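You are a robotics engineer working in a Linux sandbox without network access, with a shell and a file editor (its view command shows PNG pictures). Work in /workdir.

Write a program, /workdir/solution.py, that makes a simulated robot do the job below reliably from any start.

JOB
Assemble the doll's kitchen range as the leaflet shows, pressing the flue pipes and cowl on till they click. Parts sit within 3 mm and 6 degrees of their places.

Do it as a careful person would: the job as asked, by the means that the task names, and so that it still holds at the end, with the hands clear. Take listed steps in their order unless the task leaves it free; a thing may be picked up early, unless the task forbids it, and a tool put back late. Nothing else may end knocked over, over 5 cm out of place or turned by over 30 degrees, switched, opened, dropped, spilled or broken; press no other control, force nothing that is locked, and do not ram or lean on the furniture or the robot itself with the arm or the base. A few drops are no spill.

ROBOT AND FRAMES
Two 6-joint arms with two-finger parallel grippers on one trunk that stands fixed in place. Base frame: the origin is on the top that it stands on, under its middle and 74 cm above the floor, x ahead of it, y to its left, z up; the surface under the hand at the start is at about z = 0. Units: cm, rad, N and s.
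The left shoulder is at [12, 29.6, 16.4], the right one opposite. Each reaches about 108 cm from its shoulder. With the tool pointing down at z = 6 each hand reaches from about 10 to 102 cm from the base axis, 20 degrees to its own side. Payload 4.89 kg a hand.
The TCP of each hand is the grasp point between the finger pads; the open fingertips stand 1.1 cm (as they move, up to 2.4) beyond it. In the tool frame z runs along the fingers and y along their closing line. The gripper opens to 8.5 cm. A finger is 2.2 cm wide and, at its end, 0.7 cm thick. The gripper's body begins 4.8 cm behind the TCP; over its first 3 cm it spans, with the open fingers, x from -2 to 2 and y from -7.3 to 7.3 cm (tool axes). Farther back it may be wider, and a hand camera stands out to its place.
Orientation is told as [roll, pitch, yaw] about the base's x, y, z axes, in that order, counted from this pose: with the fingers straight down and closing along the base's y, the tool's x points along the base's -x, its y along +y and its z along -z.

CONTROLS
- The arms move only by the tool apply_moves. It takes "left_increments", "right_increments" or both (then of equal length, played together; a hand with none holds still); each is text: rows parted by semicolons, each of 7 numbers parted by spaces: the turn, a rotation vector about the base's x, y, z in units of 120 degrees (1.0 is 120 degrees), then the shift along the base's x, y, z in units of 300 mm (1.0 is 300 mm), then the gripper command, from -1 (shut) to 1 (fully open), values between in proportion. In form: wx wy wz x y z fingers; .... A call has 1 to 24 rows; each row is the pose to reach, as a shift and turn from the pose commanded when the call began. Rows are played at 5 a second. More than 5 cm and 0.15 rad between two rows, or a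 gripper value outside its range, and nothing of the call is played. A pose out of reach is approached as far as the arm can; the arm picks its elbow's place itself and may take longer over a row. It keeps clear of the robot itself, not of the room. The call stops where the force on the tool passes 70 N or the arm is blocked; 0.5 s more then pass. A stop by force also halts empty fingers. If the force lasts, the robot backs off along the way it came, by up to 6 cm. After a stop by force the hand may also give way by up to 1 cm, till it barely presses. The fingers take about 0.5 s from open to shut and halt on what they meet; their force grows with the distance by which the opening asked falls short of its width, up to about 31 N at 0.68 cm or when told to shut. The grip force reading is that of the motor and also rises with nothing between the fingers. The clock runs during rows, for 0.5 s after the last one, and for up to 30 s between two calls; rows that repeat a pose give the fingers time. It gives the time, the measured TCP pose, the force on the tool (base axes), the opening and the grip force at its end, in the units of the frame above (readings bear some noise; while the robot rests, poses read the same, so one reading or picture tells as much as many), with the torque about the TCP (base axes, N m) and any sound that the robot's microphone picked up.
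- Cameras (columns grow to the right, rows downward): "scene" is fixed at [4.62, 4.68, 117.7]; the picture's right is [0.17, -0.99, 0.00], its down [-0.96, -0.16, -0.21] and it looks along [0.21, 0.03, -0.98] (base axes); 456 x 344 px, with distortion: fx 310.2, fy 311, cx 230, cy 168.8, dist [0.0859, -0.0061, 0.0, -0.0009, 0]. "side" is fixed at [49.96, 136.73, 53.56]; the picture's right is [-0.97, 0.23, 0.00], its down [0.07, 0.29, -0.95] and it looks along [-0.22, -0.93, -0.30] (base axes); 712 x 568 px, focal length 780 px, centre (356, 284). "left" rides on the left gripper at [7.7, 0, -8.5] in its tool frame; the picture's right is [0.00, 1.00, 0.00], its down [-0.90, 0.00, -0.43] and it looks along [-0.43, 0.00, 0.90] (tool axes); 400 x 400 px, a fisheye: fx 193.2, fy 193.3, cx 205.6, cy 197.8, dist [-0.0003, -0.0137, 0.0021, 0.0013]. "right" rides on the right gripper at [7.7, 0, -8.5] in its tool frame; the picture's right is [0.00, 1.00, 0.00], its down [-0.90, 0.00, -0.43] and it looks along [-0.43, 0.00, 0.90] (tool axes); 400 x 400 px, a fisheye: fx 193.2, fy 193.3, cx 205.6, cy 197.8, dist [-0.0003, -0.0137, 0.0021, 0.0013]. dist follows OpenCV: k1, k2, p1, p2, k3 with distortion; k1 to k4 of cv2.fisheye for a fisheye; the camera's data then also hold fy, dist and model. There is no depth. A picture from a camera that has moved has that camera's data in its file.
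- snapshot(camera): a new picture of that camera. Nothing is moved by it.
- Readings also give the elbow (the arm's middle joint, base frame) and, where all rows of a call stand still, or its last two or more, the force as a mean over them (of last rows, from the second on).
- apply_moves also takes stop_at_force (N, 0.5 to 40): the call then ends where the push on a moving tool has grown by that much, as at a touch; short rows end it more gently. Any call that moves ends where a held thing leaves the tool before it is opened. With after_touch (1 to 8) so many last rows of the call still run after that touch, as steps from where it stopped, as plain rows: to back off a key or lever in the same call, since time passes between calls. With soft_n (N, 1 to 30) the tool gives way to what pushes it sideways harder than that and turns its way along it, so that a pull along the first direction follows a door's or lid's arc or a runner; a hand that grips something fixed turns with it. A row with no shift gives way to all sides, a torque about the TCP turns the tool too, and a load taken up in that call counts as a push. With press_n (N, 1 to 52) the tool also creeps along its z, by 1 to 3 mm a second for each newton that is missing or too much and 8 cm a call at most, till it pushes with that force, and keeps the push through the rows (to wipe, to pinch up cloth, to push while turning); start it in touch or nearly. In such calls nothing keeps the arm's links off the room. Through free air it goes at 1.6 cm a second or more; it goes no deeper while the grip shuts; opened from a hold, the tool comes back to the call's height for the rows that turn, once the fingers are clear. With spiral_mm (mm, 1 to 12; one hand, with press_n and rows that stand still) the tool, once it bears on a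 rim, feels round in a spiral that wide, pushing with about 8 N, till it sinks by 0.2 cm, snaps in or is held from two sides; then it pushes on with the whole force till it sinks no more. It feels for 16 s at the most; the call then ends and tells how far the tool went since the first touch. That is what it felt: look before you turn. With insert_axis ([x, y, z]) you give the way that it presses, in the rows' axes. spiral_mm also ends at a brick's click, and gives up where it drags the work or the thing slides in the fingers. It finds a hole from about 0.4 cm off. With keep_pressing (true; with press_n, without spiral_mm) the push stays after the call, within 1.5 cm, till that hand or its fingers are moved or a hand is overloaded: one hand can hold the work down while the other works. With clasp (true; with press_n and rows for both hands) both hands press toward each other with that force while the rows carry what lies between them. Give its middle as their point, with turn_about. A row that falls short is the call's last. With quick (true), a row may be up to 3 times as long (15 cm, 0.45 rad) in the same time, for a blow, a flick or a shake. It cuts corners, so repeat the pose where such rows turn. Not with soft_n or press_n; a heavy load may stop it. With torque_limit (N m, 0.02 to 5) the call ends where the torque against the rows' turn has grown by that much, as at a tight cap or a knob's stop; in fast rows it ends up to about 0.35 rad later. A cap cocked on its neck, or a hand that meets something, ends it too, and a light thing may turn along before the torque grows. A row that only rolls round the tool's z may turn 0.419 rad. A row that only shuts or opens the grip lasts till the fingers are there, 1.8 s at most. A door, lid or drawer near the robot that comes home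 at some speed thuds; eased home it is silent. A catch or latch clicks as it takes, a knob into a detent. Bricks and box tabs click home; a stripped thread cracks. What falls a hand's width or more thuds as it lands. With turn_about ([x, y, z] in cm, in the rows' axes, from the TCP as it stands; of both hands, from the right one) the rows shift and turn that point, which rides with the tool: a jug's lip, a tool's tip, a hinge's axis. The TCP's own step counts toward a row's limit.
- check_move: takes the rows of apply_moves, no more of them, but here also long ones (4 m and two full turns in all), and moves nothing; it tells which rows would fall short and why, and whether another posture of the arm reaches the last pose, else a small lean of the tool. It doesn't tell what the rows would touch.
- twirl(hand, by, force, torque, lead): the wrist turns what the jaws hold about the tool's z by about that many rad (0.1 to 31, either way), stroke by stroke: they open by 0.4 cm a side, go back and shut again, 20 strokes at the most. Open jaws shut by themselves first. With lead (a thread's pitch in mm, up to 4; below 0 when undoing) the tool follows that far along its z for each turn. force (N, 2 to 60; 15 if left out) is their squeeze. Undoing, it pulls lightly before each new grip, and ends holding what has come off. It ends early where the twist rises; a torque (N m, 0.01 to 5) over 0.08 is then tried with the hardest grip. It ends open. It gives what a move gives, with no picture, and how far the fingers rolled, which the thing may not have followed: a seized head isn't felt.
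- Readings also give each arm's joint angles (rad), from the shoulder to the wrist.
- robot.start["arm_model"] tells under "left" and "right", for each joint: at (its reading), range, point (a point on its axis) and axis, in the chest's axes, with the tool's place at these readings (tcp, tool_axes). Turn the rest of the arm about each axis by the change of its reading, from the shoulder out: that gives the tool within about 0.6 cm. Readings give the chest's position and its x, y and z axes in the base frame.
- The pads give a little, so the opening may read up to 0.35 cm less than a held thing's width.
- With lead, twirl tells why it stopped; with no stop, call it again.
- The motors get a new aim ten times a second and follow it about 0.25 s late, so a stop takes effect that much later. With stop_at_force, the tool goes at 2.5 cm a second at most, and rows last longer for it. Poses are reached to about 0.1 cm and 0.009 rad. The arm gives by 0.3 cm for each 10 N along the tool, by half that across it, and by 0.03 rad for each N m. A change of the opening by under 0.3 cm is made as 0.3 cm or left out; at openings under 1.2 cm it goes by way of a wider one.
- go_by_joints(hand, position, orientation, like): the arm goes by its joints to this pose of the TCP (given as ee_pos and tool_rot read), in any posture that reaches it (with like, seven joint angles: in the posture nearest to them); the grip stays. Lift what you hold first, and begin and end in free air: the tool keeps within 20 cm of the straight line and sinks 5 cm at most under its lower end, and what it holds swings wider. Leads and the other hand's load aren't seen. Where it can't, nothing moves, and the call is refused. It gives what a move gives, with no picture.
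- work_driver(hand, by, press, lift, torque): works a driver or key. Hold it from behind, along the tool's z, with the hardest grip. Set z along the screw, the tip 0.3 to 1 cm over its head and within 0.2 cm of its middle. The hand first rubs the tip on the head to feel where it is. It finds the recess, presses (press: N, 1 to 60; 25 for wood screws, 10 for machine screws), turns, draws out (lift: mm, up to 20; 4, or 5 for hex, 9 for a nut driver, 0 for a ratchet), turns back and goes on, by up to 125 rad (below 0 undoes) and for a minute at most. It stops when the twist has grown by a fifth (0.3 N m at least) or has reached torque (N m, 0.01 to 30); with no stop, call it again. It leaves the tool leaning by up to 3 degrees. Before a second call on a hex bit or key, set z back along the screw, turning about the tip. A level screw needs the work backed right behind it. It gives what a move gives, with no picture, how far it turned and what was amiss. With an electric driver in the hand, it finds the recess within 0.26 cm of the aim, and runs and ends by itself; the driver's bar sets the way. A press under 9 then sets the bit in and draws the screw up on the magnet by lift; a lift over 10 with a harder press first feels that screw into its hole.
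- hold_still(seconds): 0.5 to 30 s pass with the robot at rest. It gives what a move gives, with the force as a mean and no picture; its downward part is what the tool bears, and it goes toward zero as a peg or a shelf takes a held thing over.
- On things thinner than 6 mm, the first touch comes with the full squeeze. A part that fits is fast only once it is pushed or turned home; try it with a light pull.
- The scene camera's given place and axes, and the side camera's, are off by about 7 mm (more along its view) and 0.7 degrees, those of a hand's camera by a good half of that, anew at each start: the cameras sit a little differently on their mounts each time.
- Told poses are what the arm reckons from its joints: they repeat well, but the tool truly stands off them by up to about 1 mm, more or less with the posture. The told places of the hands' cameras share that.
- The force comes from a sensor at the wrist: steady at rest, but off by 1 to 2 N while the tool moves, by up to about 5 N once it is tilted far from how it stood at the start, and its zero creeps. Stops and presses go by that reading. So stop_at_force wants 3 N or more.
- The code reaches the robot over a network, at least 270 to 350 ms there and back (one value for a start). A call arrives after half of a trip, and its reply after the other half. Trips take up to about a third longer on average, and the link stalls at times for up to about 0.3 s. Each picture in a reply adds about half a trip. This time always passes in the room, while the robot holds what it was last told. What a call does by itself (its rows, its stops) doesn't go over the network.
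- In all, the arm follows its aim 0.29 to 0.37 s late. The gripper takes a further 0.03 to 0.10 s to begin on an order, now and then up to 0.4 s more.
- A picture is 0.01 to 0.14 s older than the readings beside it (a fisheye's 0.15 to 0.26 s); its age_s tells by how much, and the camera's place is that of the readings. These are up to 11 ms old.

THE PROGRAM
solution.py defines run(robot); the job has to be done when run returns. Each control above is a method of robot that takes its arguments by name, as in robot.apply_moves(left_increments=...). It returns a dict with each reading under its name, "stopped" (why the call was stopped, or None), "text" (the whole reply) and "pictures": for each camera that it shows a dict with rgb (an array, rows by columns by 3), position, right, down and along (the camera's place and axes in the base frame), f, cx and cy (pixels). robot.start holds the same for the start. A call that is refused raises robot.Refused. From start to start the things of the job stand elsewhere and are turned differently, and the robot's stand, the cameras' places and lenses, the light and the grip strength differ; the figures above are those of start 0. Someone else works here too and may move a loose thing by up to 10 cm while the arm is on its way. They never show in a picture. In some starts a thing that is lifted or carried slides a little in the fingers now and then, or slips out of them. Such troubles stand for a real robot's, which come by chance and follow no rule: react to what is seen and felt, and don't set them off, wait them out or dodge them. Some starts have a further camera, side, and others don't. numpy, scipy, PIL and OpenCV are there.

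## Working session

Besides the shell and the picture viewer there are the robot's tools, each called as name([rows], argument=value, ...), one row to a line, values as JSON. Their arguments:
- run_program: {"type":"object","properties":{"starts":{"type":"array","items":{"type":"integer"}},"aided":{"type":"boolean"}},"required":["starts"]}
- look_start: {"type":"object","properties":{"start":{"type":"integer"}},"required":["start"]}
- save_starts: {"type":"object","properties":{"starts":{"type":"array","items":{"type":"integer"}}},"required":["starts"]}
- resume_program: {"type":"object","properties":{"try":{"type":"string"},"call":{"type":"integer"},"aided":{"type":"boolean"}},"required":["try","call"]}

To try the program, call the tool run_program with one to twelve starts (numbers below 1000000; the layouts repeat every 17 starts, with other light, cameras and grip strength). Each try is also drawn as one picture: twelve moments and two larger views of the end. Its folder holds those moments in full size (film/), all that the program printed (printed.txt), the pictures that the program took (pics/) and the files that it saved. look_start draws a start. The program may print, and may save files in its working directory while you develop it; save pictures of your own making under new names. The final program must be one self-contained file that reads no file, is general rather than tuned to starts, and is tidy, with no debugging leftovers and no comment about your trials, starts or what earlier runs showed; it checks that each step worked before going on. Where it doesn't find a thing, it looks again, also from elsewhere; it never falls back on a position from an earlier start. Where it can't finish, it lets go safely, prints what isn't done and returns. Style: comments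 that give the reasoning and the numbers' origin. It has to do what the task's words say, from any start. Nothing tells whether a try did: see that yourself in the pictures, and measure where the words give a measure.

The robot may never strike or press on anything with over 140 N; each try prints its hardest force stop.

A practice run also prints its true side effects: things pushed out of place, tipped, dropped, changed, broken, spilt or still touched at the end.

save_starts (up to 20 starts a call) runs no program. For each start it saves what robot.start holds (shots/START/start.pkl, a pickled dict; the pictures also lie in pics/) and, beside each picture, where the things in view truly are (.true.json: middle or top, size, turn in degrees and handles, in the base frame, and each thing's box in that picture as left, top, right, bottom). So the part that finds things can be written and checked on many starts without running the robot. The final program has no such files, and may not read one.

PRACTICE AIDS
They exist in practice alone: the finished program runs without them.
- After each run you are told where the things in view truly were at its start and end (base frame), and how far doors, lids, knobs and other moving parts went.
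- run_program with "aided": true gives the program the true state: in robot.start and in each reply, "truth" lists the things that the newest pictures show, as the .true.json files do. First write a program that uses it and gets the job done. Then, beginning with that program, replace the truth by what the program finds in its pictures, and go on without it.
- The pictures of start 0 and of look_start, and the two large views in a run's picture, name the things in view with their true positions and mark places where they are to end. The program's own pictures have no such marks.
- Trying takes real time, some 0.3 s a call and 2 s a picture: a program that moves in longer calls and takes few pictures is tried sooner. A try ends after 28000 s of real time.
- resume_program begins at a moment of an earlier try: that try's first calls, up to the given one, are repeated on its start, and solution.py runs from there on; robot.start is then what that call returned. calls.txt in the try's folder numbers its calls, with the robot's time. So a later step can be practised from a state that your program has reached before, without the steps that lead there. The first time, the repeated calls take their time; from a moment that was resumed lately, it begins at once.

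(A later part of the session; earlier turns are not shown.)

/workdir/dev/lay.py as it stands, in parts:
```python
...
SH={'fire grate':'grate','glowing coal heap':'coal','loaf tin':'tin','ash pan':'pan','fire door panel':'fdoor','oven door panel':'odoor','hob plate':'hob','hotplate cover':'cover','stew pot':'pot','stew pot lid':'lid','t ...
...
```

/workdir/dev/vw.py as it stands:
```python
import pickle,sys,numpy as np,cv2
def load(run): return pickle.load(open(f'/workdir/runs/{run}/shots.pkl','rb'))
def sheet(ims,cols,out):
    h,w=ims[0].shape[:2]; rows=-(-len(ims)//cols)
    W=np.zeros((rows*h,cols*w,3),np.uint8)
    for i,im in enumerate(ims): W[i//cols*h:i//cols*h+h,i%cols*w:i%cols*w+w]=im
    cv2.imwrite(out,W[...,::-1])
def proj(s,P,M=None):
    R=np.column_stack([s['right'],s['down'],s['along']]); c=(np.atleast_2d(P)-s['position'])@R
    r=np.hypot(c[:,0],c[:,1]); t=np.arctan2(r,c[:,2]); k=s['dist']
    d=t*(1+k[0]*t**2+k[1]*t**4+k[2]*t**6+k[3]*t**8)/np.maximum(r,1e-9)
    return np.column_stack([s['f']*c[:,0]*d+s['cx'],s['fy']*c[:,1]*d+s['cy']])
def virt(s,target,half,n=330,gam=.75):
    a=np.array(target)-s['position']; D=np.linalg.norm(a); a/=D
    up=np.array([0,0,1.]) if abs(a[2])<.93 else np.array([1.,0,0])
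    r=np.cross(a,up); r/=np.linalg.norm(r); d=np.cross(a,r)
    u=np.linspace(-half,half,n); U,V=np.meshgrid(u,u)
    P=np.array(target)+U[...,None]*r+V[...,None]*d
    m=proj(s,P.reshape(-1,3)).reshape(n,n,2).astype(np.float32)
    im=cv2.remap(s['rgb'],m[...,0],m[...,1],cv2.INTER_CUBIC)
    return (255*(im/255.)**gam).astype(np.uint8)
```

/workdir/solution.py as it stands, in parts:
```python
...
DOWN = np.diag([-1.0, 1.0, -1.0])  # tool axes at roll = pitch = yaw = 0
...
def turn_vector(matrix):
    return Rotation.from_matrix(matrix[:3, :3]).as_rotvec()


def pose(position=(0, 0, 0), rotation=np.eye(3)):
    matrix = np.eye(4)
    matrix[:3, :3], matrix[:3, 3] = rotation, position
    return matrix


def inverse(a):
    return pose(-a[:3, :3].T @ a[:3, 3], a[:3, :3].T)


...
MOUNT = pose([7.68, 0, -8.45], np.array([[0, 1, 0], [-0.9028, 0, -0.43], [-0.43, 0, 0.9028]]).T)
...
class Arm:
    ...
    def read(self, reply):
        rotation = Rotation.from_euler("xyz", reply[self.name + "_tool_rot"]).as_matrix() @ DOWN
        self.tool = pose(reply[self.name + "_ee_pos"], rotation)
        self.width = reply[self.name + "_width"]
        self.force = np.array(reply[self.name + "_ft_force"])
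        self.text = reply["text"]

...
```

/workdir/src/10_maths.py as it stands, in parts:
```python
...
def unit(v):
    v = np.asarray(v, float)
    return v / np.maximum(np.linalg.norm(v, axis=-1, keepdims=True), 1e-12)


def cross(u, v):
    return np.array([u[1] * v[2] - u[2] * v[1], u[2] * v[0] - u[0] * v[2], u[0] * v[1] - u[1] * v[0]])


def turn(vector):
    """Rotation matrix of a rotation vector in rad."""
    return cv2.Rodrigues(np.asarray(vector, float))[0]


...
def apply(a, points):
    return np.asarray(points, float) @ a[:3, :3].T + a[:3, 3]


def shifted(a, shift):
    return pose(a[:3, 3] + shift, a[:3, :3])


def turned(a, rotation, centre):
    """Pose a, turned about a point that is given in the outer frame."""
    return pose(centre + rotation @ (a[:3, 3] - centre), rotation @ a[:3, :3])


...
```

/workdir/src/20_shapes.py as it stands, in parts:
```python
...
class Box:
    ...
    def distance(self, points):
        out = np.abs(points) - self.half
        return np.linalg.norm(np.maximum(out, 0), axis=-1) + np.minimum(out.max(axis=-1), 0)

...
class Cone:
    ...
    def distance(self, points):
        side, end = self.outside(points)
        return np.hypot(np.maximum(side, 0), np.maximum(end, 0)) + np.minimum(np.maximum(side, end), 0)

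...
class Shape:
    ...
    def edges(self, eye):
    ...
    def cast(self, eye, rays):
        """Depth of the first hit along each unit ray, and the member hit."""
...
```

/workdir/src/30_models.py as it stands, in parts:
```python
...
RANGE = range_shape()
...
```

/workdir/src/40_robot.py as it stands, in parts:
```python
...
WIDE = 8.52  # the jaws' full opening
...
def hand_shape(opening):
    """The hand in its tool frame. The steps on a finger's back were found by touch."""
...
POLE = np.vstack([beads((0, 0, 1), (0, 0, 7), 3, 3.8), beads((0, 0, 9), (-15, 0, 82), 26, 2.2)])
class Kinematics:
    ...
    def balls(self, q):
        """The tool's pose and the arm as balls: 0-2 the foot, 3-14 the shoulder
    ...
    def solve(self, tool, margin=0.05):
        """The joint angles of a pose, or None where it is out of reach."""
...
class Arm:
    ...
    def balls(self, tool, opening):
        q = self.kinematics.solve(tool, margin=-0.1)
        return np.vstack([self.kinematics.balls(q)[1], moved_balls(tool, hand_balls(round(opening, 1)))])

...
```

View /tmp/a.png

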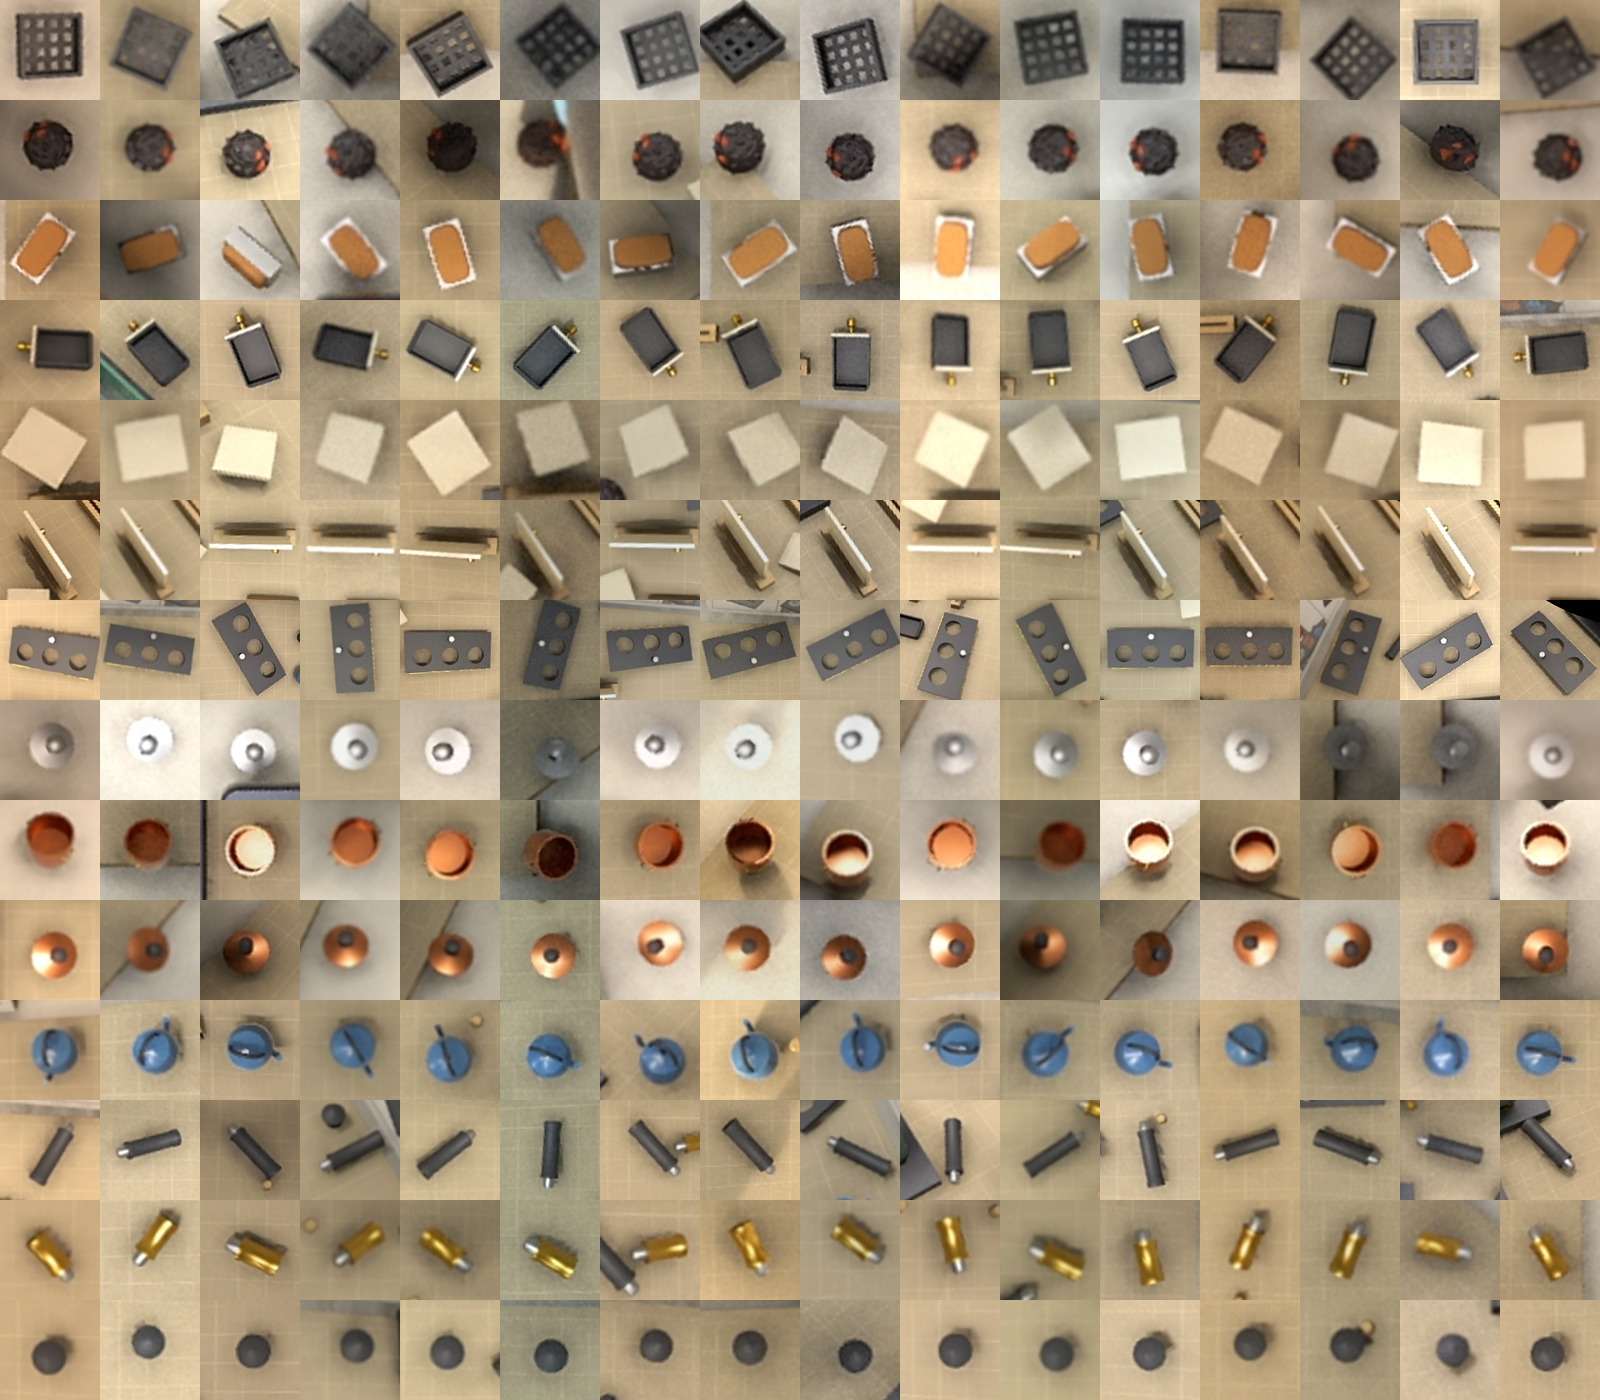

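```bash
cd /workdir && cat > /tmp/v.py <<'E'
from vw import *
import glob,pickle
exec(open('solution.py').read())
for i in (0,1,2,3):
    st=pickle.load(open(f'shots/{i}/start.pkl','rb'))
    for h in('left','right'):
        p=st['pictures'][h]; T=pose(st[h+'_ee_pos'],Rotation.from_euler('xyz',st[h+'_tool_rot']).as_matrix()@DOWN)
        C=pose(p['position'],np.column_stack([p['right'],p['down'],p['along']])); M=inverse(T)@C
        print(i,h,M[:3,3].round(3),turn_vector(inverse(MOUNT)@M).round(4),p['f'],p['fy'],p['cx'],p['cy'],p['dist'],st[h+'_width'])
print(st['pictures']['left']['position'],st['pictures']['left']['right'],st['left_tool_rot'],st['left_ee_pos'])
S=load('009_start34')
for s in S[:30:3]:
    C=pose(s['position'],np.column_stack([s['right'],s['down'],s['along']])); M=inverse(s['tool'])@C; print(M[:3,3].round(3),turn_vector(inverse(MOUNT)@M).round(4),s['age_s'],s['width'])
E
./py /tmp/v.py; cat dev/p0.py | head -30
```

```text
0 left [ 7.697 -0.048 -8.495] [-0.0011  0.0005 -0.0002] 193.2 193.3 205.6 197.8 [-0.0003 -0.0137  0.0021  0.0013] 8.52
0 right [ 7.67  -0.063 -8.43 ] [-0.0007 -0.0006 -0.0011] 193.2 193.3 205.6 197.8 [-0.0003 -0.0137  0.0021  0.0013] 8.52
1 left [ 7.51  -0.044 -8.23 ] [-0.0005  0.0002 -0.0006] 193.2 193.3 205.6 197.8 [-0.0003 -0.0137  0.0021  0.0013] 8.51
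1 right [ 7.653 -0.064 -8.405] [-0.0002  0.0015  0.0003] 193.2 193.3 205.6 197.8 [-0.0003 -0.0137  0.0021  0.0013] 8.51
2 left [ 7.703 -0.035 -8.495] [0.0011 0.0002 0.0007] 193.2 193.3 205.6 197.8 [-0.0003 -0.0137  0.0021  0.0013] 8.53
2 right [ 7.713 -0.04  -8.435] [0.0009 0.0005 0.0022] 193.2 193.3 205.6 197.8 [-0.0003 -0.0137  0.0021  0.0013] 8.53
3 left [ 7.643  0.03  -8.515] [ 0.0002 -0.0015 -0.0005] 193.2 193.3 205.6 197.8 [-0.0003 -0.0137  0.0021  0.0013] 8.51
3 right [ 7.62  0.04 -8.43] [-0.0002 -0.0009 -0.0013] 193.2 193.3 205.6 197.8 [-0.0003 -0.0137  0.0021  0.0013] 8.51
[55.65 29.34 41.44] [ 2.0e-04  1.0e+00 -1.5e-03] [0.0, -0.002, 0.0] [63.31, 29.31, 32.94]
[ 7.694  0.047 -8.49 ] [-0.0004 -0.0015  0.0007] 0.225 8.53
[ 7.69   0.045 -8.51 ] [-0.0003 -0.0008 -0.0002] 0.223 8.53
[ 7.71  -0.025 -8.52 ] [-0.0011 -0.0003  0.0004] 0.235 8.53
[ 7.667e+00 -3.000e-03 -8.474e+00] [-0.0009  0.0008 -0.0005] 0.22 8.53
[ 7.678  0.039 -8.511] [-0.      0.0003 -0.0011] 0.222 8.53
[ 7.676 -0.    -8.499] [-0.0002  0.0004  0.0009] 0.209 8.53
[ 7.683 -0.01  -8.488] [-0.0001 -0.0005 -0.0002] 0.235 8.53
[ 7.731 -0.014 -8.46 ] [-0.0018 -0.0003  0.0001] 0.22 8.53
[ 7.69   0.01  -8.479] [-0.0009  0.0005 -0.0005] 0.22 8.53
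[ 7.645 -0.022 -8.497] [0.0018 0.0003 0.0005] 0.212 8.53
P0={k:np.array(v) for k,v in {'fire grate': [[-0.9993, -0.0382, -0.0, 18.4304], [0.0382, -0.9993, 0.0, 20.5148], [-0.0, 0.0, 1.0, 0.9227], [0.0, 0.0, 0.0, 1.0]], 'glowing coal heap': [[1.0, 0.0001, -0.0, 22.2885], [-0.0001, 1.0, 0.0, 37.9329], [0.0, -0.0, 1.0, 0.9808], [0.0, 0.0, 0.0, 1.0]], 'loaf tin': [[-0.2931, 0.9561, 0.0, 2.7432], [-0.9561, -0.2931, -0.0, 26.9747], [-0.0, -0.0, 1.0, 0.029], [0.0, 0.0, 0.0, 1.0]], 'ash pan': [[-0.771, -0.6368, 0.0, 29.3757], [0.6368, -0.771, 0.0, 24.6958], [-0.0, 0.0, 1.0, 0.8334], [0.0, 0.0, 0.0, 1.0]], 'fire door panel': [[0.124, 0.3912, -0.9119, 40.0613], [0.2916, 0.8641, 0.4103, 39.1826], [0.9485, -0.3168, -0.0069, 1.8234], [0.0, 0.0, 0.0, 1.0]], 'oven door panel': [[1.0, -0.0032, 0.0, 37.4739], [0.0032, 1.0, 0.0, 31.9904], [-0.0, -0.0, 1.0, 0.8531], [0.0, 0.0, 0.0, 1.0]], 'hob plate': [[1.0, -0.0012, -0.0, 39.0572], [0.0012, 1.0, 0.0, 19.467], [0.0, -0.0, 1.0, 0.9441], [0.0, 0.0, 0.0, 1.0]], 'long flue pipe': [[-0.004, -0.9588, -0.2841, 39.6991], [0.0128, -0.2841, 0.9587, -5.9186], [-0.9999, 0.0002, 0.0134, 1.6553], [0.0, 0.0, 0.0, 1.0]], 'brass flue pipe': [[0.0096, 0.3838, 0.9234, 32.9437], [-0.0042, 0.9234, -0.3838, -15.5968], [-0.9999, -0.0002, 0.0105, 1.8252], [0.0, 0.0, 0.0, 1.0]], 'flue cowl': [[1.0, 0.0, 0.0, 41.3998], [-0.0, 1.0, -0.0, -13.8474], [-0.0, 0.0, 1.0, 0.8781], [0.0, 0.0, 0.0, 1.0]], 'stew pot': [[-0.2432, 0.97, 0.0, 23.216], [-0.97, -0.2432, -0.0, -30.3428], [0.0, -0.0, 1.0, 0.8987], [0.0, 0.0, 0.0, 1.0]], 'hotplate cover': [[1.0, 0.0001, 0.0, 10.412], [-0.0001, 1.0, -0.0, -16.1257], [-0.0, 0.0, 1.0, -0.0327], [0.0, 0.0, 0.0, 1.0]], 'stew pot lid': [[1.0, -0.0, 0.0, 9.9178], [0.0, 1.0, 0.0, 10.7398], [-0.0, -0.0, 1.0, 0.0527], [0.0, 0.0, 0.0, 1.0]], 'tiny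 kettle': [[0.7853, 0.6191, 0.0, 43.7954], [-0.6191, 0.7853, -0.0, 6.1555], [-0.0, -0.0, 1.0, 0.7658], [0.0, 0.0, 0.0, 1.0]], 'holder1': [[1.0, -0.0065, 0.0, 30.0573], [0.0065, 1.0, -0.0, 30.0962], [-0.0, 0.0, 1.0, 0.8772], [0.0, 0.0, 0.0, 1.0]], 'holder2': [[1.0, -0.0028, 0.0, 37.5052], [0.0028, 1.0, -0.0, 32.0295], [-0.0, 0.0, 1.0, 0.953], [0.0, 0.0, 0.0, 1.0]], 'peg1': [[1.0, 0.0, 0.0, 29.9801], [-0.0, 1.0, 0.0, -15.4922], [-0.0, -0.0, 1.0, 0.8638], [0.0, 0.0, 0.0, 1.0]], 'peg2': [[1.0, 0.0, 0.0, 30.061], [-0.0, 1.0, 0.0, -22.5165], [-0.0, -0.0, 1.0, 0.8916], [0.0, 0.0, 0.0, 1.0]]}.items()}
```

```bash
cd /workdir && cat > /tmp/v.py <<'E'
from vw import *
import glob,pickle
exec(open('solution.py').read())
np.set_printoptions(suppress=True,linewidth=200)
for d in sorted(glob.glob('runs/00[89]_*')):
    S=load(d[5:]); out=[]
    for h in('left','right'):
        M=[inverse(s['tool'])@pose(s['position'],np.column_stack([s['right'],s['down'],s['along']])) for s in S if s['hand']==h]
        v=np.array([[*m[:3,3],*turn_vector(inverse(MOUNT)@m)] for m in M]); out+=[v.mean(0)[:3].round(3),v.mean(0)[3:].round(4)]
    print(d[14:],*out,v.std(0).round(4),S[0]['f'],S[0]['cx'])
for i in (2,7,9):
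    st=pickle.load(open(f'shots/{i}/start.pkl','rb'))
    for h in('left','right'):
        p=st['pictures'][h]; T=pose(st[h+'_ee_pos'],Rotation.from_euler('xyz',st[h+'_tool_rot']).as_matrix()@DOWN)
        C=pose(p['position'],np.column_stack([p['right'],p['down'],p['along']])); M=inverse(T)@C
        print(i,h,M[:3,3].round(3),turn_vector(inverse(MOUNT)@M).round(4))
E
./py /tmp/v.py
```

```text
2 [ 7.701 -0.012 -8.499] [-0.      0.0005  0.0014] [ 7.72  -0.033 -8.444] [-0.0001  0.0005  0.0014] [0.0192 0.0224 0.0135 0.0007 0.0006 0.0005] 193.2 205.6
23 [ 7.69   0.016 -8.499] [-0.0005  0.0007 -0.0005] [ 7.7    0.047 -8.438] [-0.0012  0.0006 -0.0002] [0.023  0.0243 0.0196 0.001  0.001  0.0008] 193.2 205.6
7 [ 7.689  0.002 -8.452] [-0.0004 -0.0003  0.0002] [ 7.739  0.024 -8.429] [-0.     -0.0001  0.0009] [0.0287 0.0358 0.0243 0.0009 0.0007 0.0008] 193.2 205.6
9 [ 7.703  0.006 -8.502] [-0.0009  0.     -0.0007] [ 7.73   0.026 -8.442] [-0.0005 -0.0002 -0.001 ] [0.0171 0.0309 0.0186 0.0008 0.0007 0.0005] 193.2 205.6
18 [ 7.696  0.019 -8.506] [-0.0003  0.0011  0.0002] [ 7.716  0.026 -8.434] [-0.0001  0.0009  0.0003] [0.0288 0.0439 0.0239 0.0013 0.0009 0.0007] 193.2 205.6
20 [ 7.684  0.026 -8.51 ] [-0.0001 -0.0004 -0.0002] [ 7.638  0.024 -8.427] [ 0.      0.0003 -0.    ] [0.0331 0.041  0.029  0.0009 0.0007 0.0007] 193.2 205.6
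22 [ 7.689  0.028 -8.503] [-0.0007 -0.0008 -0.0008] [ 7.701  0.047 -8.434] [-0.0007 -0.0011 -0.0007] [0.0371 0.0234 0.0201 0.0012 0.0008 0.0009] 193.2 205.6
25 [ 7.686  0.01  -8.504] [-0.0005 -0.0003 -0.0003] [ 7.641  0.022 -8.438] [ 0.0004 -0.0002 -0.0004] [0.031  0.041  0.0242 0.0008 0.0009 0.0008] 193.2 205.6
27 [ 7.675 -0.006 -8.501] [ 0.0007 -0.0005  0.0008] [ 7.646 -0.005 -8.437] [ 0.0008 -0.0004  0.0006] [0.0311 0.0408 0.0233 0.0011 0.0013 0.0009] 193.2 205.6
29 [ 7.709  0.002 -8.523] [ 0.0012 -0.001   0.0017] [ 7.731  0.003 -8.425] [ 0.0008 -0.0003  0.0017] [0.0392 0.0548 0.0222 0.001  0.0013 0.001 ] 193.2 205.6
30 [ 7.708  0.004 -8.518] [-0.0004 -0.0005  0.0004] [ 7.736 -0.039 -8.417] [-0.0001 -0.0002 -0.0001] [0.0378 0.042  0.0277 0.0007 0.0007 0.0007] 193.2 205.6
31 [ 7.706  0.005 -8.508] [-0.0002  0.001   0.0012] [ 7.734  0.005 -8.426] [-0.0005  0.001   0.0012] [0.0206 0.0343 0.0217 0.0011 0.0006 0.0009] 193.2 205.6
34 [ 7.689  0.013 -8.493] [-0.0002 -0.0005 -0.0003] [ 7.653  0.015 -8.439] [0.0003 0.0001 0.    ] [0.0204 0.0404 0.0209 0.001  0.001  0.0007] 193.2 205.6
38 [ 7.67   0.023 -8.516] [-0.0012 -0.0011  0.0006] [ 7.614 -0.02  -8.427] [ 0.     -0.0017  0.0007] [0.0369 0.0541 0.0255 0.0012 0.0008 0.001 ] 193.2 205.6
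45 [ 7.712  0.004 -8.513] [ 0.0003 -0.0004 -0.0014] [ 7.717  0.037 -8.426] [ 0.0008  0.0004 -0.001 ] [0.0433 0.0426 0.0262 0.001  0.0009 0.0009] 193.2 205.6
49 [ 7.691  0.007 -8.492] [0.0002 0.0001 0.0004] [ 7.713 -0.018 -8.434] [ 0.0001 -0.      0.0002] [0.036  0.0318 0.0217 0.0008 0.001  0.0008] 193.2 205.6
2 left [ 7.703 -0.035 -8.495] [0.0011 0.0002 0.0007]
2 right [ 7.713 -0.04  -8.435] [0.0009 0.0005 0.0022]
7 left [ 7.67  0.03 -8.48] [ 0.0004 -0.0004  0.0006]
7 right [ 7.74  0.   -8.42] [0.0001 0.0003 0.0004]
9 left [ 7.707  0.025 -8.485] [-0.0014 -0.0007 -0.0007]
9 right [ 7.74   0.035 -8.44 ] [-0.0007 -0.0007 -0.0003]
```

```bash
cd /workdir
cat > src/60_sight.py <<'E'
# --------------------------------------------------------------------------
# Measuring: a shape's edges are drawn into the pictures, and its pose is
# moved until they lie on the edges that are seen there.
# --------------------------------------------------------------------------

def first_hits(things, eye, rays):
    """Depth and paint of the nearest thing along each unit ray."""
    depths, paints = np.full(len(rays), np.inf), np.full(len(rays), "", dtype="U8")
    for shape, at in things:
        ahead = apply(at, shape.centre) - eye
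        near = np.flatnonzero(ahead @ ahead - np.maximum(rays @ ahead, 0) ** 2 < shape.radius ** 2)
        if len(near):
            depth, member = shape.cast(apply(inverse(at), eye), rays[near] @ at[:3, :3])
            nearer = depth < depths[near]
            depths[near[nearer]], paints[near[nearer]] = depth[nearer], shape.paints[member[nearer]]
    return depths, paints


class Picture:
    """A new picture of a hand's camera, with the robot as it stood."""

    def __init__(self, arm):
        data = arm.robot.snapshot(camera=arm.name)["pictures"][arm.name]
        self.arm, self.tool = arm, arm.tool
        self.hand = hand_shape(round(arm.width, 1))
        self.robot = np.vstack([arm.balls(arm.tool, WIDE)[:32], arm.other.balls(arm.other.tool, WIDE), POLE[3:]])
        self.focal, self.centre = np.array([data["f"], data["fy"]]), np.array([data["cx"], data["cy"]])
        self.lens = [*np.array(data["dist"])[::-1], 1.0]
        self.image = cv2.GaussianBlur(data["rgb"].astype(np.float32), (0, 0), 0.6)
        self.paints = None  # worked out when parts are sought in it

    @property
    def camera(self):
        return self.tool @ self.arm.mount

    @property
    def eye(self):
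        return self.camera[:3, 3]

    def pixels(self, points):
        local = apply(inverse(self.camera), points)
        radius = np.maximum(np.hypot(local[..., 0], local[..., 1]), 1e-9)
        off_axis = np.arctan2(radius, local[..., 2])
        scale = off_axis * np.polyval(self.lens, off_axis ** 2) / radius
        return local[..., :2] * scale[..., None] * self.focal + self.centre

    def rays(self, pixels):
        flat = (pixels - self.centre) / self.focal
        off_axis = radius = np.maximum(np.linalg.norm(flat, axis=1), 1e-9)
        for _ in range(3):
            off_axis = radius / np.polyval(self.lens, off_axis ** 2)
        return np.column_stack([flat * (np.sin(off_axis) / radius)[:, None], np.cos(off_axis)]) @ self.camera[:3, :3].T

    def in_field(self, pixels):
        """Within the lens's circle, and above the rows that the hand's body fills."""
        return (np.linalg.norm(pixels - self.centre, axis=-1) < 200) & np.all((pixels > 4) & (pixels < [395, 330]), axis=-1)

    def behind_arms(self, rays, depths):
        ahead = self.robot[:, :3] - self.eye
        along = rays @ ahead.T
        return np.any((along > 0) & (along < depths[:, None])
                      & ((ahead ** 2).sum(axis=1) - along ** 2 < self.robot[:, 3] ** 2), axis=1)

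    def shows(self, point, things):
        rays, depths = unit([point - self.eye]), np.array([np.linalg.norm(point - self.eye)])
        return (self.in_field(self.pixels(point)) and not self.behind_arms(rays, depths)[0]
                and first_hits([*things, (self.hand, self.tool)], self.eye, rays)[0][0] > depths[0] - 1)

    def outline(self, shape, at, things):
        """The edge points that should be seen: where they are, the step of one pixel
        across each edge, and whether the paint changes there. All in the base frame."""
        points, tangents = shape.edges(apply(inverse(at), self.eye))
        kept = np.abs(shape.distance(points)) < 0.02
        points, tangents = apply(at, points[kept]), tangents[kept] @ at[:3, :3].T
        depths = np.linalg.norm(points - self.eye, axis=1)
        rays = (points - self.eye) / depths[:, None]
        across = np.cross(rays, tangents)
        kept = (self.in_field(self.pixels(points)) & (np.linalg.norm(across, axis=1) > 0.25)
                & (first_hits([(shape, at)], self.eye, rays)[0] > depths - 0.03) & ~self.behind_arms(rays, depths))
        points, depths = points[kept], depths[kept]
        steps = unit(across[kept]) * (depths / self.focal[0])[:, None]
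        # Within 2.5 pixels of something in front, that thing's edge would be taken for this one.
        kept, sides = np.ones(len(points), bool), []
        for sign in (-1, 1):
            kept &= first_hits(things, self.eye, unit(points + 2.5 * sign * steps - self.eye))[0] > depths - 0.25
            kept &= first_hits([(self.hand, self.tool)], self.eye, unit(points + 3 * sign * steps - self.eye))[0] > 50
            eye, rays = apply(inverse(at), self.eye), unit(points + 0.6 * sign * steps - self.eye) @ at[:3, :3]
            depth, member = shape.cast(eye, rays)
            paint, depth = np.where(np.isfinite(depth), shape.paints[member], ""), np.minimum(depth, 100)
            sides.append((paint, depth, shape.normals(eye + rays * depth[:, None], member)))
        (paint_a, depth_a, normal_a), (paint_b, depth_b, normal_b) = sides
        strong = paint_a != paint_b
        kept &= strong | (paint_a != "") & (((normal_a * normal_b).sum(axis=1) < 0.8) | (np.abs(depth_a - depth_b) > 0.5))
        return points[kept], steps[kept], strong[kept]

    def edges_beside(self, points, steps, reach):
        """For each point, how many steps off the likeliest edge lies, and how sure that edge is (0 to 1)."""
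        pixels = self.pixels(points)
        across = self.pixels(points + steps) - pixels
        offsets = np.arange(-reach - 1, reach + 1.01, 0.5)
        line = pixels[:, None] + offsets[:, None] * across[:, None]
        profile = sum(cv2.remap(self.image, (line + aside * across[:, None, ::-1] * [1, -1]).astype(np.float32),
                                None, cv2.INTER_CUBIC) for aside in (-1.2, 0, 1.2)) / 3
        slope = np.linalg.norm(profile[:, 2:] - profile[:, :-2], axis=2)
        before, here, after = slope[:, :-2], slope[:, 1:-1], slope[:, 2:]
        merit = (here >= np.maximum(before, after)) * here ** 0.7 * np.exp(-0.5 * (offsets[2:-2] / (0.6 * reach)) ** 2)
        best = np.arange(len(points)), merit.argmax(axis=1)
        before, here, after = before[best], here[best], after[best]
        peak = 0.25 * np.clip((before - after) / np.minimum(before - 2 * here + after, -1e-6), -1, 1)
        # The grain alone gives slopes of up to about 4 grey levels a pixel.
        return offsets[2:-2][best[1]] + peak, (merit[best] > 0) * here ** 2 / (here ** 2 + 8 ** 2)


def twist(a, b, centre):
    """The shift of a point and the turn about it that take pose a to pose b."""
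    return np.concatenate([apply(b, centre) - apply(a, centre), turn_vector(b[:3, :3] @ a[:3, :3].T)])


def twisted(a, change, centre):
    return shifted(turned(a, turn(change[3:]), apply(a, centre)), change[:3])


def leeway(shifts, degrees, axes=np.eye(3)):
    """What is known of a pose beforehand, as weights: it is so many cm and degrees off along these axes."""
    spreads = np.concatenate([np.ones(3) * shifts, np.ones(3) * np.radians(degrees)])
    frame = np.kron(np.eye(2), axes)
    return frame @ np.diag(spreads ** -2.0) @ frame.T


# Told poses are off by up to 1 mm with the posture, so no one picture counts for more than this.
POSTURE = np.linalg.inv(leeway(0.03, 0.15))


def fit(shape, guess, known, pictures, things, reaches=(4, 3, 2, 2), calibrate=None):
    """The pose that matches the pictures' edges, and the share of its outline that is found
    there. With an arm to calibrate, the place of that arm's camera is fitted along with it."""
    at, found = guess, []
    for reach in reaches:
        centre, found = apply(at, shape.centre), []
        weights, pull = np.zeros((12, 12)), np.zeros(12)
        weights[:6, :6], weights[6:, 6:] = known, leeway(0.4, 0.6) if calibrate else leeway(1e-4, 1e-4)
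        pull[:6] = known @ twist(at, guess, shape.centre)
        if calibrate:
            pull[6:] = weights[6:, 6:] @ twist(calibrate.mount, MOUNT, np.zeros(3))
        for picture in pictures:
            points, steps, strong = picture.outline(shape, at, things)
            if strong.sum() < 5:
                continue
            misses, sure = picture.edges_beside(points, steps, reach)
            found.append((sure * np.exp(-0.5 * misses ** 2))[strong])
            # Edges are good to 0.3 pixels, and about three neighbours share their error.
            trust = sure * (strong | (reach <= 3)) / (1 + (4 * misses / reach) ** 2) ** 2 / (3 * 0.3 ** 2)
            normals = steps / (steps ** 2).sum(axis=1)[:, None]
            slopes = np.hstack([normals, np.cross(points - centre, normals)])
            own = slopes.T @ (slopes * trust[:, None])
            soften = np.linalg.inv(np.eye(6) + own @ POSTURE)
            axes = picture.tool[:3, :3]
            lever = np.cross(axes.T, centre - picture.eye).T
            chain = np.hstack([np.eye(6), -np.block([[axes, lever], [0 * axes, axes]])])
            weights += chain.T @ soften @ own @ chain
            pull += chain.T @ soften @ slopes.T @ (trust * misses)
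        change = np.linalg.solve(weights, pull)
        at = twisted(at, change[:6], shape.centre)
        if calibrate:
            calibrate.mount = twisted(calibrate.mount, change[6:], np.zeros(3))
    return at, float(np.concatenate(found).mean()) if found else 0.0


E
cat > dev/off.py <<'E'
# offline helpers: rebuild Picture objects from saved shots
import pickle,glob,time,sys,os
for f in sorted(glob.glob('/workdir/src/*.py')): exec(compile(open(f).read(),f,'exec'))
from vw import load,sheet
from lay import SH
np.set_printoptions(suppress=True,linewidth=220,precision=3)
RUNS=[d[14:] for d in sorted(glob.glob('/workdir/runs/00[89]_*'))]
NAME={'fire grate':'grate','glowing coal heap':'coal','loaf tin':'loaf tin','ash pan':'ash pan','fire door panel':'fire door','oven door panel':'oven door','hob plate':'hob','hotplate cover':'cover','stew pot':'pot','stew pot lid':'lid','tiny kettle':'kettle','long flue pipe':'long pipe','brass flue pipe':'brass pipe','flue cowl':'cowl'}
class Fake:
    def __init__(s): s.start=pickle.load(open('/workdir/shots/0/start.pkl','rb'))
    def snapshot(s,camera): return dict(pictures={camera:s.d})
def arms():
    r=Fake(); L,R=Arm(r,'left'),Arm(r,'right'); L.other,R.other=R,L; return dict(left=L,right=R)
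def pic(A,d):
    a=A[d['hand']]; a.robot.d=d; a.tool=d['tool']; a.width=d['width']; a.other.tool=a.other.parked; p=Picture(a); p.d=d; return p
def pics(run,A,tags):
    return [pic(A,d) for d in load(run) if d['tag'].split(':')[0] in tags]
def draw(p,shape,at,things=(),size=300,gam=.7,pad=10,box=None):
    P,st,strong=p.outline(shape,at,list(things)); uv=p.pixels(P); al=p.pixels(apply(at,shape.skin))
    lo,hi=(al.min(0)-pad,al.max(0)+pad) if box is None else np.array(box,float); c=(lo+hi)/2; z=size/(hi-lo).max()
    M=np.array([[z,0,size/2-z*c[0]],[0,z,size/2-z*c[1]]])
    im=cv2.warpAffine((255*(p.d['rgb']/255.)**gam).astype(np.uint8),M,(size,size),flags=cv2.INTER_CUBIC)
    for q,s in zip(uv@M[:,:2].T+M[:,2],strong): cv2.circle(im,(int(q[0]*4),int(q[1]*4)),3,(255,0,0) if s else (255,255,0),-1,cv2.LINE_AA,2)
    return im
E
cat > /tmp/v.py <<'E'
exec(open('dev/off.py').read())
out={}; ims=[]
for run in RUNS:
    A=arms(); P=pics(run,A,('range','jaws')); by=P[0].d['truth']['oven door panel']['centre'][1]-25; t=time.time(); res=[]
    for h,a in A.items():
        at,sup=fit(RANGE,pose([25.2,by,.9]),leeway((1,1,.05),(.1,.1,2)),[p for p in P if p.arm is a and p.d['tag']=='range'],[],(10,8,6,4,3,2,2),a)
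        res+=[h[0],(at[:3,3]-[25.2,by,.9]).round(2),np.degrees(turn_vector(at)).round(1)[2],round(sup,2),twist(MOUNT,a.mount,np.zeros(3))]
        out[run,h]=a.mount; out[run,'at']=at
    print(run[9:],*res,round(time.time()-t,1))
    if len(ims)<8:
        for p in P:
            if p.d['tag']=='jaws':
                hand,p.hand=p.hand,Shape([Box((0,1),(0,1),(-50,-49),'x')]); p.in_field=lambda u:np.all((u>2)&(u<397),axis=-1); ims.append(draw(p,hand,p.tool,size=400,gam=.45,box=((105,180),(305,380))))
pickle.dump(out,open('dev/cal.pkl','wb')); sheet(ims,4,'/tmp/a.png')
E
./py /tmp/v.py
```

```text
2 l [-0.09 -0.18  0.01] -0.0 0.65 [ 0.191 -0.471  0.129 -0.003  0.006 -0.003] r [-0.02  0.05 -0.03] 0.1 0.73 [-0.429  0.163  0.456  0.002  0.001 -0.002] 1.5
23 l [-0.03  0.03 -0.01] 0.1 0.72 [ 0.052  0.113 -0.025  0.     0.003  0.002] r [-0.09 -0.06 -0.04] 0.8 0.5 [ 0.484  0.151 -0.384 -0.001 -0.005 -0.013] 1.4
7 l [-0.04 -0.03  0.01] -0.0 0.78 [ 0.218  0.1   -1.021 -0.003 -0.    -0.002] r [-0.01  0.03 -0.02] 0.1 0.76 [ 0.191  0.214 -0.054 -0.002 -0.009 -0.002] 1.5
9 l [-0.02  0.02 -0.05] 0.0 0.69 [ 0.185  0.267 -0.096  0.001 -0.001 -0.006] r [-0.02  0.03 -0.  ] 0.1 0.71 [-0.027  0.319  0.289 -0.004  0.002  0.   ] 1.4
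18 l [ 0.03  0.04 -0.01] 0.0 0.75 [-0.151 -0.002  0.224 -0.002 -0.003 -0.   ] r [-0.   -0.   -0.01] 0.1 0.73 [ 0.079 -0.196  0.166  0.    -0.006 -0.002] 1.4
20 l [ 0.3   0.26 -0.03] -0.5 0.4 [-0.656  0.012 -0.001 -0.023  0.042  0.015] r [-0.04  0.01 -0.03] 0.0 0.75 [-0.131 -0.179 -0.481 -0.008 -0.01  -0.001] 1.4
22 l [-0.01  0.02  0.  ] -0.0 0.72 [ 0.311  0.101 -0.366 -0.011  0.005 -0.   ] r [-0.   -0.01 -0.05] 0.3 0.7 [ 0.095  0.486 -0.275 -0.002 -0.003 -0.005] 1.4
25 l [-0.4  -0.01  0.01] 0.9 0.33 [ 0.254 -0.141  0.075 -0.002 -0.002 -0.017] r [-0.01  0.01 -0.  ] 0.0 0.74 [ 0.201  0.097  0.224  0.001 -0.004 -0.001] 1.4
27 l [ 0.01  0.04 -0.  ] 0.0 0.78 [-0.245  0.233 -0.494 -0.001 -0.006  0.002] r [-0.03  0.1  -0.05] 2.0 0.39 [ 0.283  0.471  0.07   0.004 -0.009 -0.035] 1.4
29 l [-0.01 -0.03 -0.02] -0.1 0.68 [ 0.344  0.276 -0.395  0.002 -0.007  0.002] r [-0.01  0.02 -0.02] 0.1 0.77 [ 0.118  0.341  0.015 -0.003 -0.     0.005] 1.4
30 l [0.05 0.02 0.03] 0.0 0.69 [ 0.013  0.017  0.181 -0.     0.005 -0.004] r [-0.01  0.02 -0.  ] 0.1 0.66 [-0.305  0.428  0.254  0.007 -0.005  0.001] 1.4
31 l [ 0.  0. -0.] 0.0 0.75 [ 0.159  0.214 -0.383  0.002 -0.     0.002] r [-0.01  0.04 -0.03] 0.1 0.77 [-0.284 -0.175 -0.378 -0.001  0.004 -0.003] 1.4
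34 l [-0.07 -0.05 -0.02] -0.1 0.67 [ 0.167 -0.296 -0.287  0.01   0.     0.001] r [ 0.    0.03 -0.04] 0.1 0.7 [ 0.489 -0.115 -0.727 -0.002 -0.005 -0.001] 1.4
38 l [0.13 0.19 0.01] 0.1 0.39 [-0.055  0.114 -0.175 -0.019 -0.011 -0.001] r [-0.01  0.05  0.01] 0.1 0.72 [ 0.196  0.074  0.472 -0.002 -0.006 -0.004] 1.4
45 l [-0.01  0.   -0.  ] -0.0 0.76 [ 0.266 -0.285 -0.039 -0.002 -0.014 -0.004] r [-0.01  0.06 -0.02] 0.1 0.72 [ 0.17   0.228 -0.263  0.003  0.004  0.003] 1.4
49 l [-0.04 -0.03 -0.01] -0.1 0.67 [ 0.185  0.233 -0.882 -0.003 -0.005  0.003] r [-0.02  0.01 -0.03] 0.1 0.76 [ 0.081 -0.126 -0.028  0.002 -0.01  -0.001] 1.5
```

View /tmp/a.png

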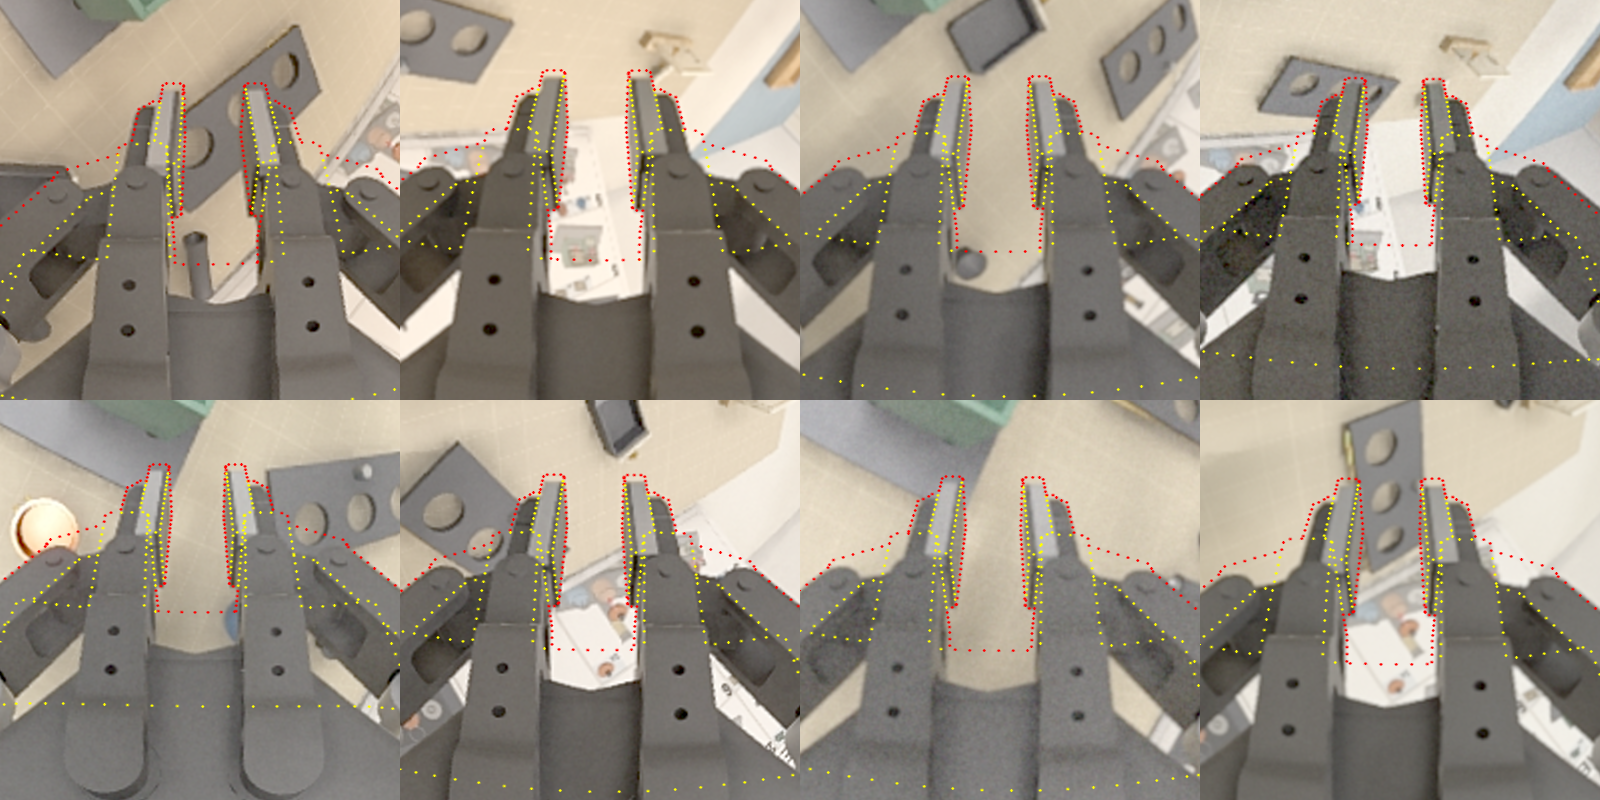

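```bash
cd /workdir && python3 - <<'E'
s=open('src/60_sight.py').read()
s=s.replace('''across each edge, and whether the paint changes there. All in the base frame."""''','''across each edge, and how plain it is: 0 a crease, 1 a change of paint, 2 the silhouette."""''')
s=s.replace('''        strong = paint_a != paint_b
        kept &= strong | (paint_a != "") & (((normal_a * normal_b).sum(axis=1) < 0.8) | (np.abs(depth_a - depth_b) > 0.5))
        return points[kept], steps[kept], strong[kept]''','''        plain = (paint_a != paint_b) * (1 + ((paint_a == "") | (paint_b == "")))
        creased = (paint_a != "") & (((normal_a * normal_b).sum(axis=1) < 0.8) | (np.abs(depth_a - depth_b) > 0.5))
        kept &= (plain > 0) | creased
        return points[kept], steps[kept], plain[kept]''')
s=s.replace('''            points, steps, strong = picture.outline(shape, at, things)
            if strong.sum() < 5:
                continue
            misses, sure = picture.edges_beside(points, steps, reach)
            found.append((sure * np.exp(-0.5 * misses ** 2))[strong])
            # Edges are good to 0.3 pixels, and about three neighbours share their error.
            trust = sure * (strong | (reach <= 3)) / (1 + (4 * misses / reach) ** 2) ** 2 / (3 * 0.3 ** 2)
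''','''            points, steps, plain = picture.outline(shape, at, things)
            if np.count_nonzero(plain) < 5:
                continue
            misses, sure = picture.edges_beside(points, steps, reach)
            found.append((sure * np.exp(-0.5 * misses ** 2))[plain > 0])
            # Faint edges count once the plain ones are close. Edges are good to
            # 0.3 pixels, and about three neighbours share their error.
            trust = sure * (plain >= reach - 3.01 if reach < 5 else plain == 2) / (3 * 0.3 ** 2)
            trust /= (1 + (misses / (0.6 * reach - 0.6)) ** 2) ** 2
''')
open('src/60_sight.py','w').write(s)
E
sed -i 's/(10,8,6,4,3,2,2)/(12,10,8,6,5,4,3,2,2)/' /tmp/v.py; ./py /tmp/v.py
```

```text
2 l [-0.03  0.02  0.04] -0.1 0.77 [ 0.291 -0.263  0.162 -0.002  0.002 -0.002] r [-0.03  0.04 -0.03] 0.0 0.74 [-0.428  0.138  0.471  0.001  0.001 -0.002] 1.9
23 l [-0.04  0.01 -0.01] 0.1 0.72 [ 0.051  0.095 -0.016  0.     0.003  0.002] r [-0.01  0.04 -0.01] -0.0 0.77 [ 0.325  0.279 -0.472 -0.001  0.004  0.003] 1.8
7 l [-0.04 -0.03  0.01] 0.0 0.78 [ 0.218  0.097 -1.019 -0.003 -0.    -0.002] r [-0.01  0.03 -0.02] 0.1 0.76 [ 0.194  0.213 -0.053 -0.002 -0.009 -0.002] 1.8
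9 l [-0.02  0.01 -0.06] 0.1 0.69 [ 0.174  0.26  -0.083  0.001 -0.001 -0.006] r [-0.02  0.03 -0.  ] 0.1 0.71 [-0.024  0.315  0.294 -0.005  0.002  0.   ] 1.8
18 l [ 0.02  0.04 -0.01] 0.0 0.75 [-0.153 -0.007  0.229 -0.002 -0.002 -0.   ] r [-0.   -0.   -0.01] 0.1 0.73 [ 0.077 -0.198  0.169  0.    -0.006 -0.002] 1.8
20 l [ 0.01  0.07 -0.02] -0.0 0.63 [ 0.622  0.188 -0.061 -0.012  0.     0.001] r [-0.04  0.01 -0.03] 0.0 0.75 [-0.135 -0.176 -0.483 -0.007 -0.01  -0.001] 1.8
22 l [-0.06 -0.06 -0.01] -0.0 0.72 [ 0.265  0.043 -0.323 -0.011  0.007  0.   ] r [-0.01  0.02 -0.03] 0.1 0.76 [ 0.154  0.625 -0.252  0.001 -0.006  0.001] 1.9
25 l [ 0.02  0.01 -0.01] 0.2 0.73 [-0.411  0.384  0.92  -0.003 -0.007 -0.004] r [-0.    0.01 -0.  ] 0.1 0.74 [ 0.202  0.098  0.224  0.001 -0.004 -0.001] 1.8
27 l [ 0.01  0.04 -0.  ] 0.0 0.78 [-0.253  0.241 -0.493 -0.001 -0.005  0.001] r [ 0.02  0.07 -0.02] 0.0 0.72 [ 0.312  0.441  0.004 -0.007  0.004 -0.002] 1.9
29 l [-0.02 -0.03 -0.02] -0.1 0.68 [ 0.334  0.281 -0.385  0.002 -0.006  0.001] r [-0.01  0.02 -0.02] 0.1 0.77 [ 0.126  0.344  0.016 -0.003 -0.     0.005] 1.9
30 l [0.03 0.01 0.03] 0.1 0.69 [ 0.016 -0.002  0.191 -0.001  0.006 -0.004] r [-0.02  0.01  0.  ] 0.0 0.67 [-0.347  0.383  0.29   0.004 -0.002  0.001] 1.9
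31 l [-0.   -0.01 -0.  ] 0.0 0.75 [ 0.16   0.209 -0.378  0.002  0.     0.002] r [-0.01  0.05 -0.03] 0.1 0.77 [-0.288 -0.172 -0.376 -0.001  0.004 -0.003] 1.9
34 l [-0.03 -0.05 -0.02] -0.2 0.7 [ 0.185 -0.344 -0.326  0.007 -0.002  0.002] r [ 0.    0.04 -0.03] 0.0 0.71 [ 0.501 -0.104 -0.751 -0.001 -0.005 -0.001] 1.9
38 l [-0.02  0.02 -0.  ] -0.0 0.7 [-0.176  0.445 -0.68  -0.008 -0.005 -0.001] r [-0.01  0.05  0.01] 0.1 0.72 [ 0.196  0.074  0.475 -0.002 -0.006 -0.004] 1.9
45 l [-0.01  0.06  0.  ] 0.0 0.8 [ 0.226 -0.26   0.02  -0.001 -0.012 -0.005] r [-0.01  0.05 -0.02] 0.1 0.72 [ 0.184  0.249 -0.271  0.004  0.004  0.002] 1.9
49 l [-0.05 -0.02 -0.01] -0.1 0.67 [ 0.18   0.239 -0.877 -0.003 -0.005  0.002] r [-0.02  0.01 -0.03] 0.1 0.76 [ 0.08  -0.126 -0.024  0.002 -0.01  -0.001] 1.9
```

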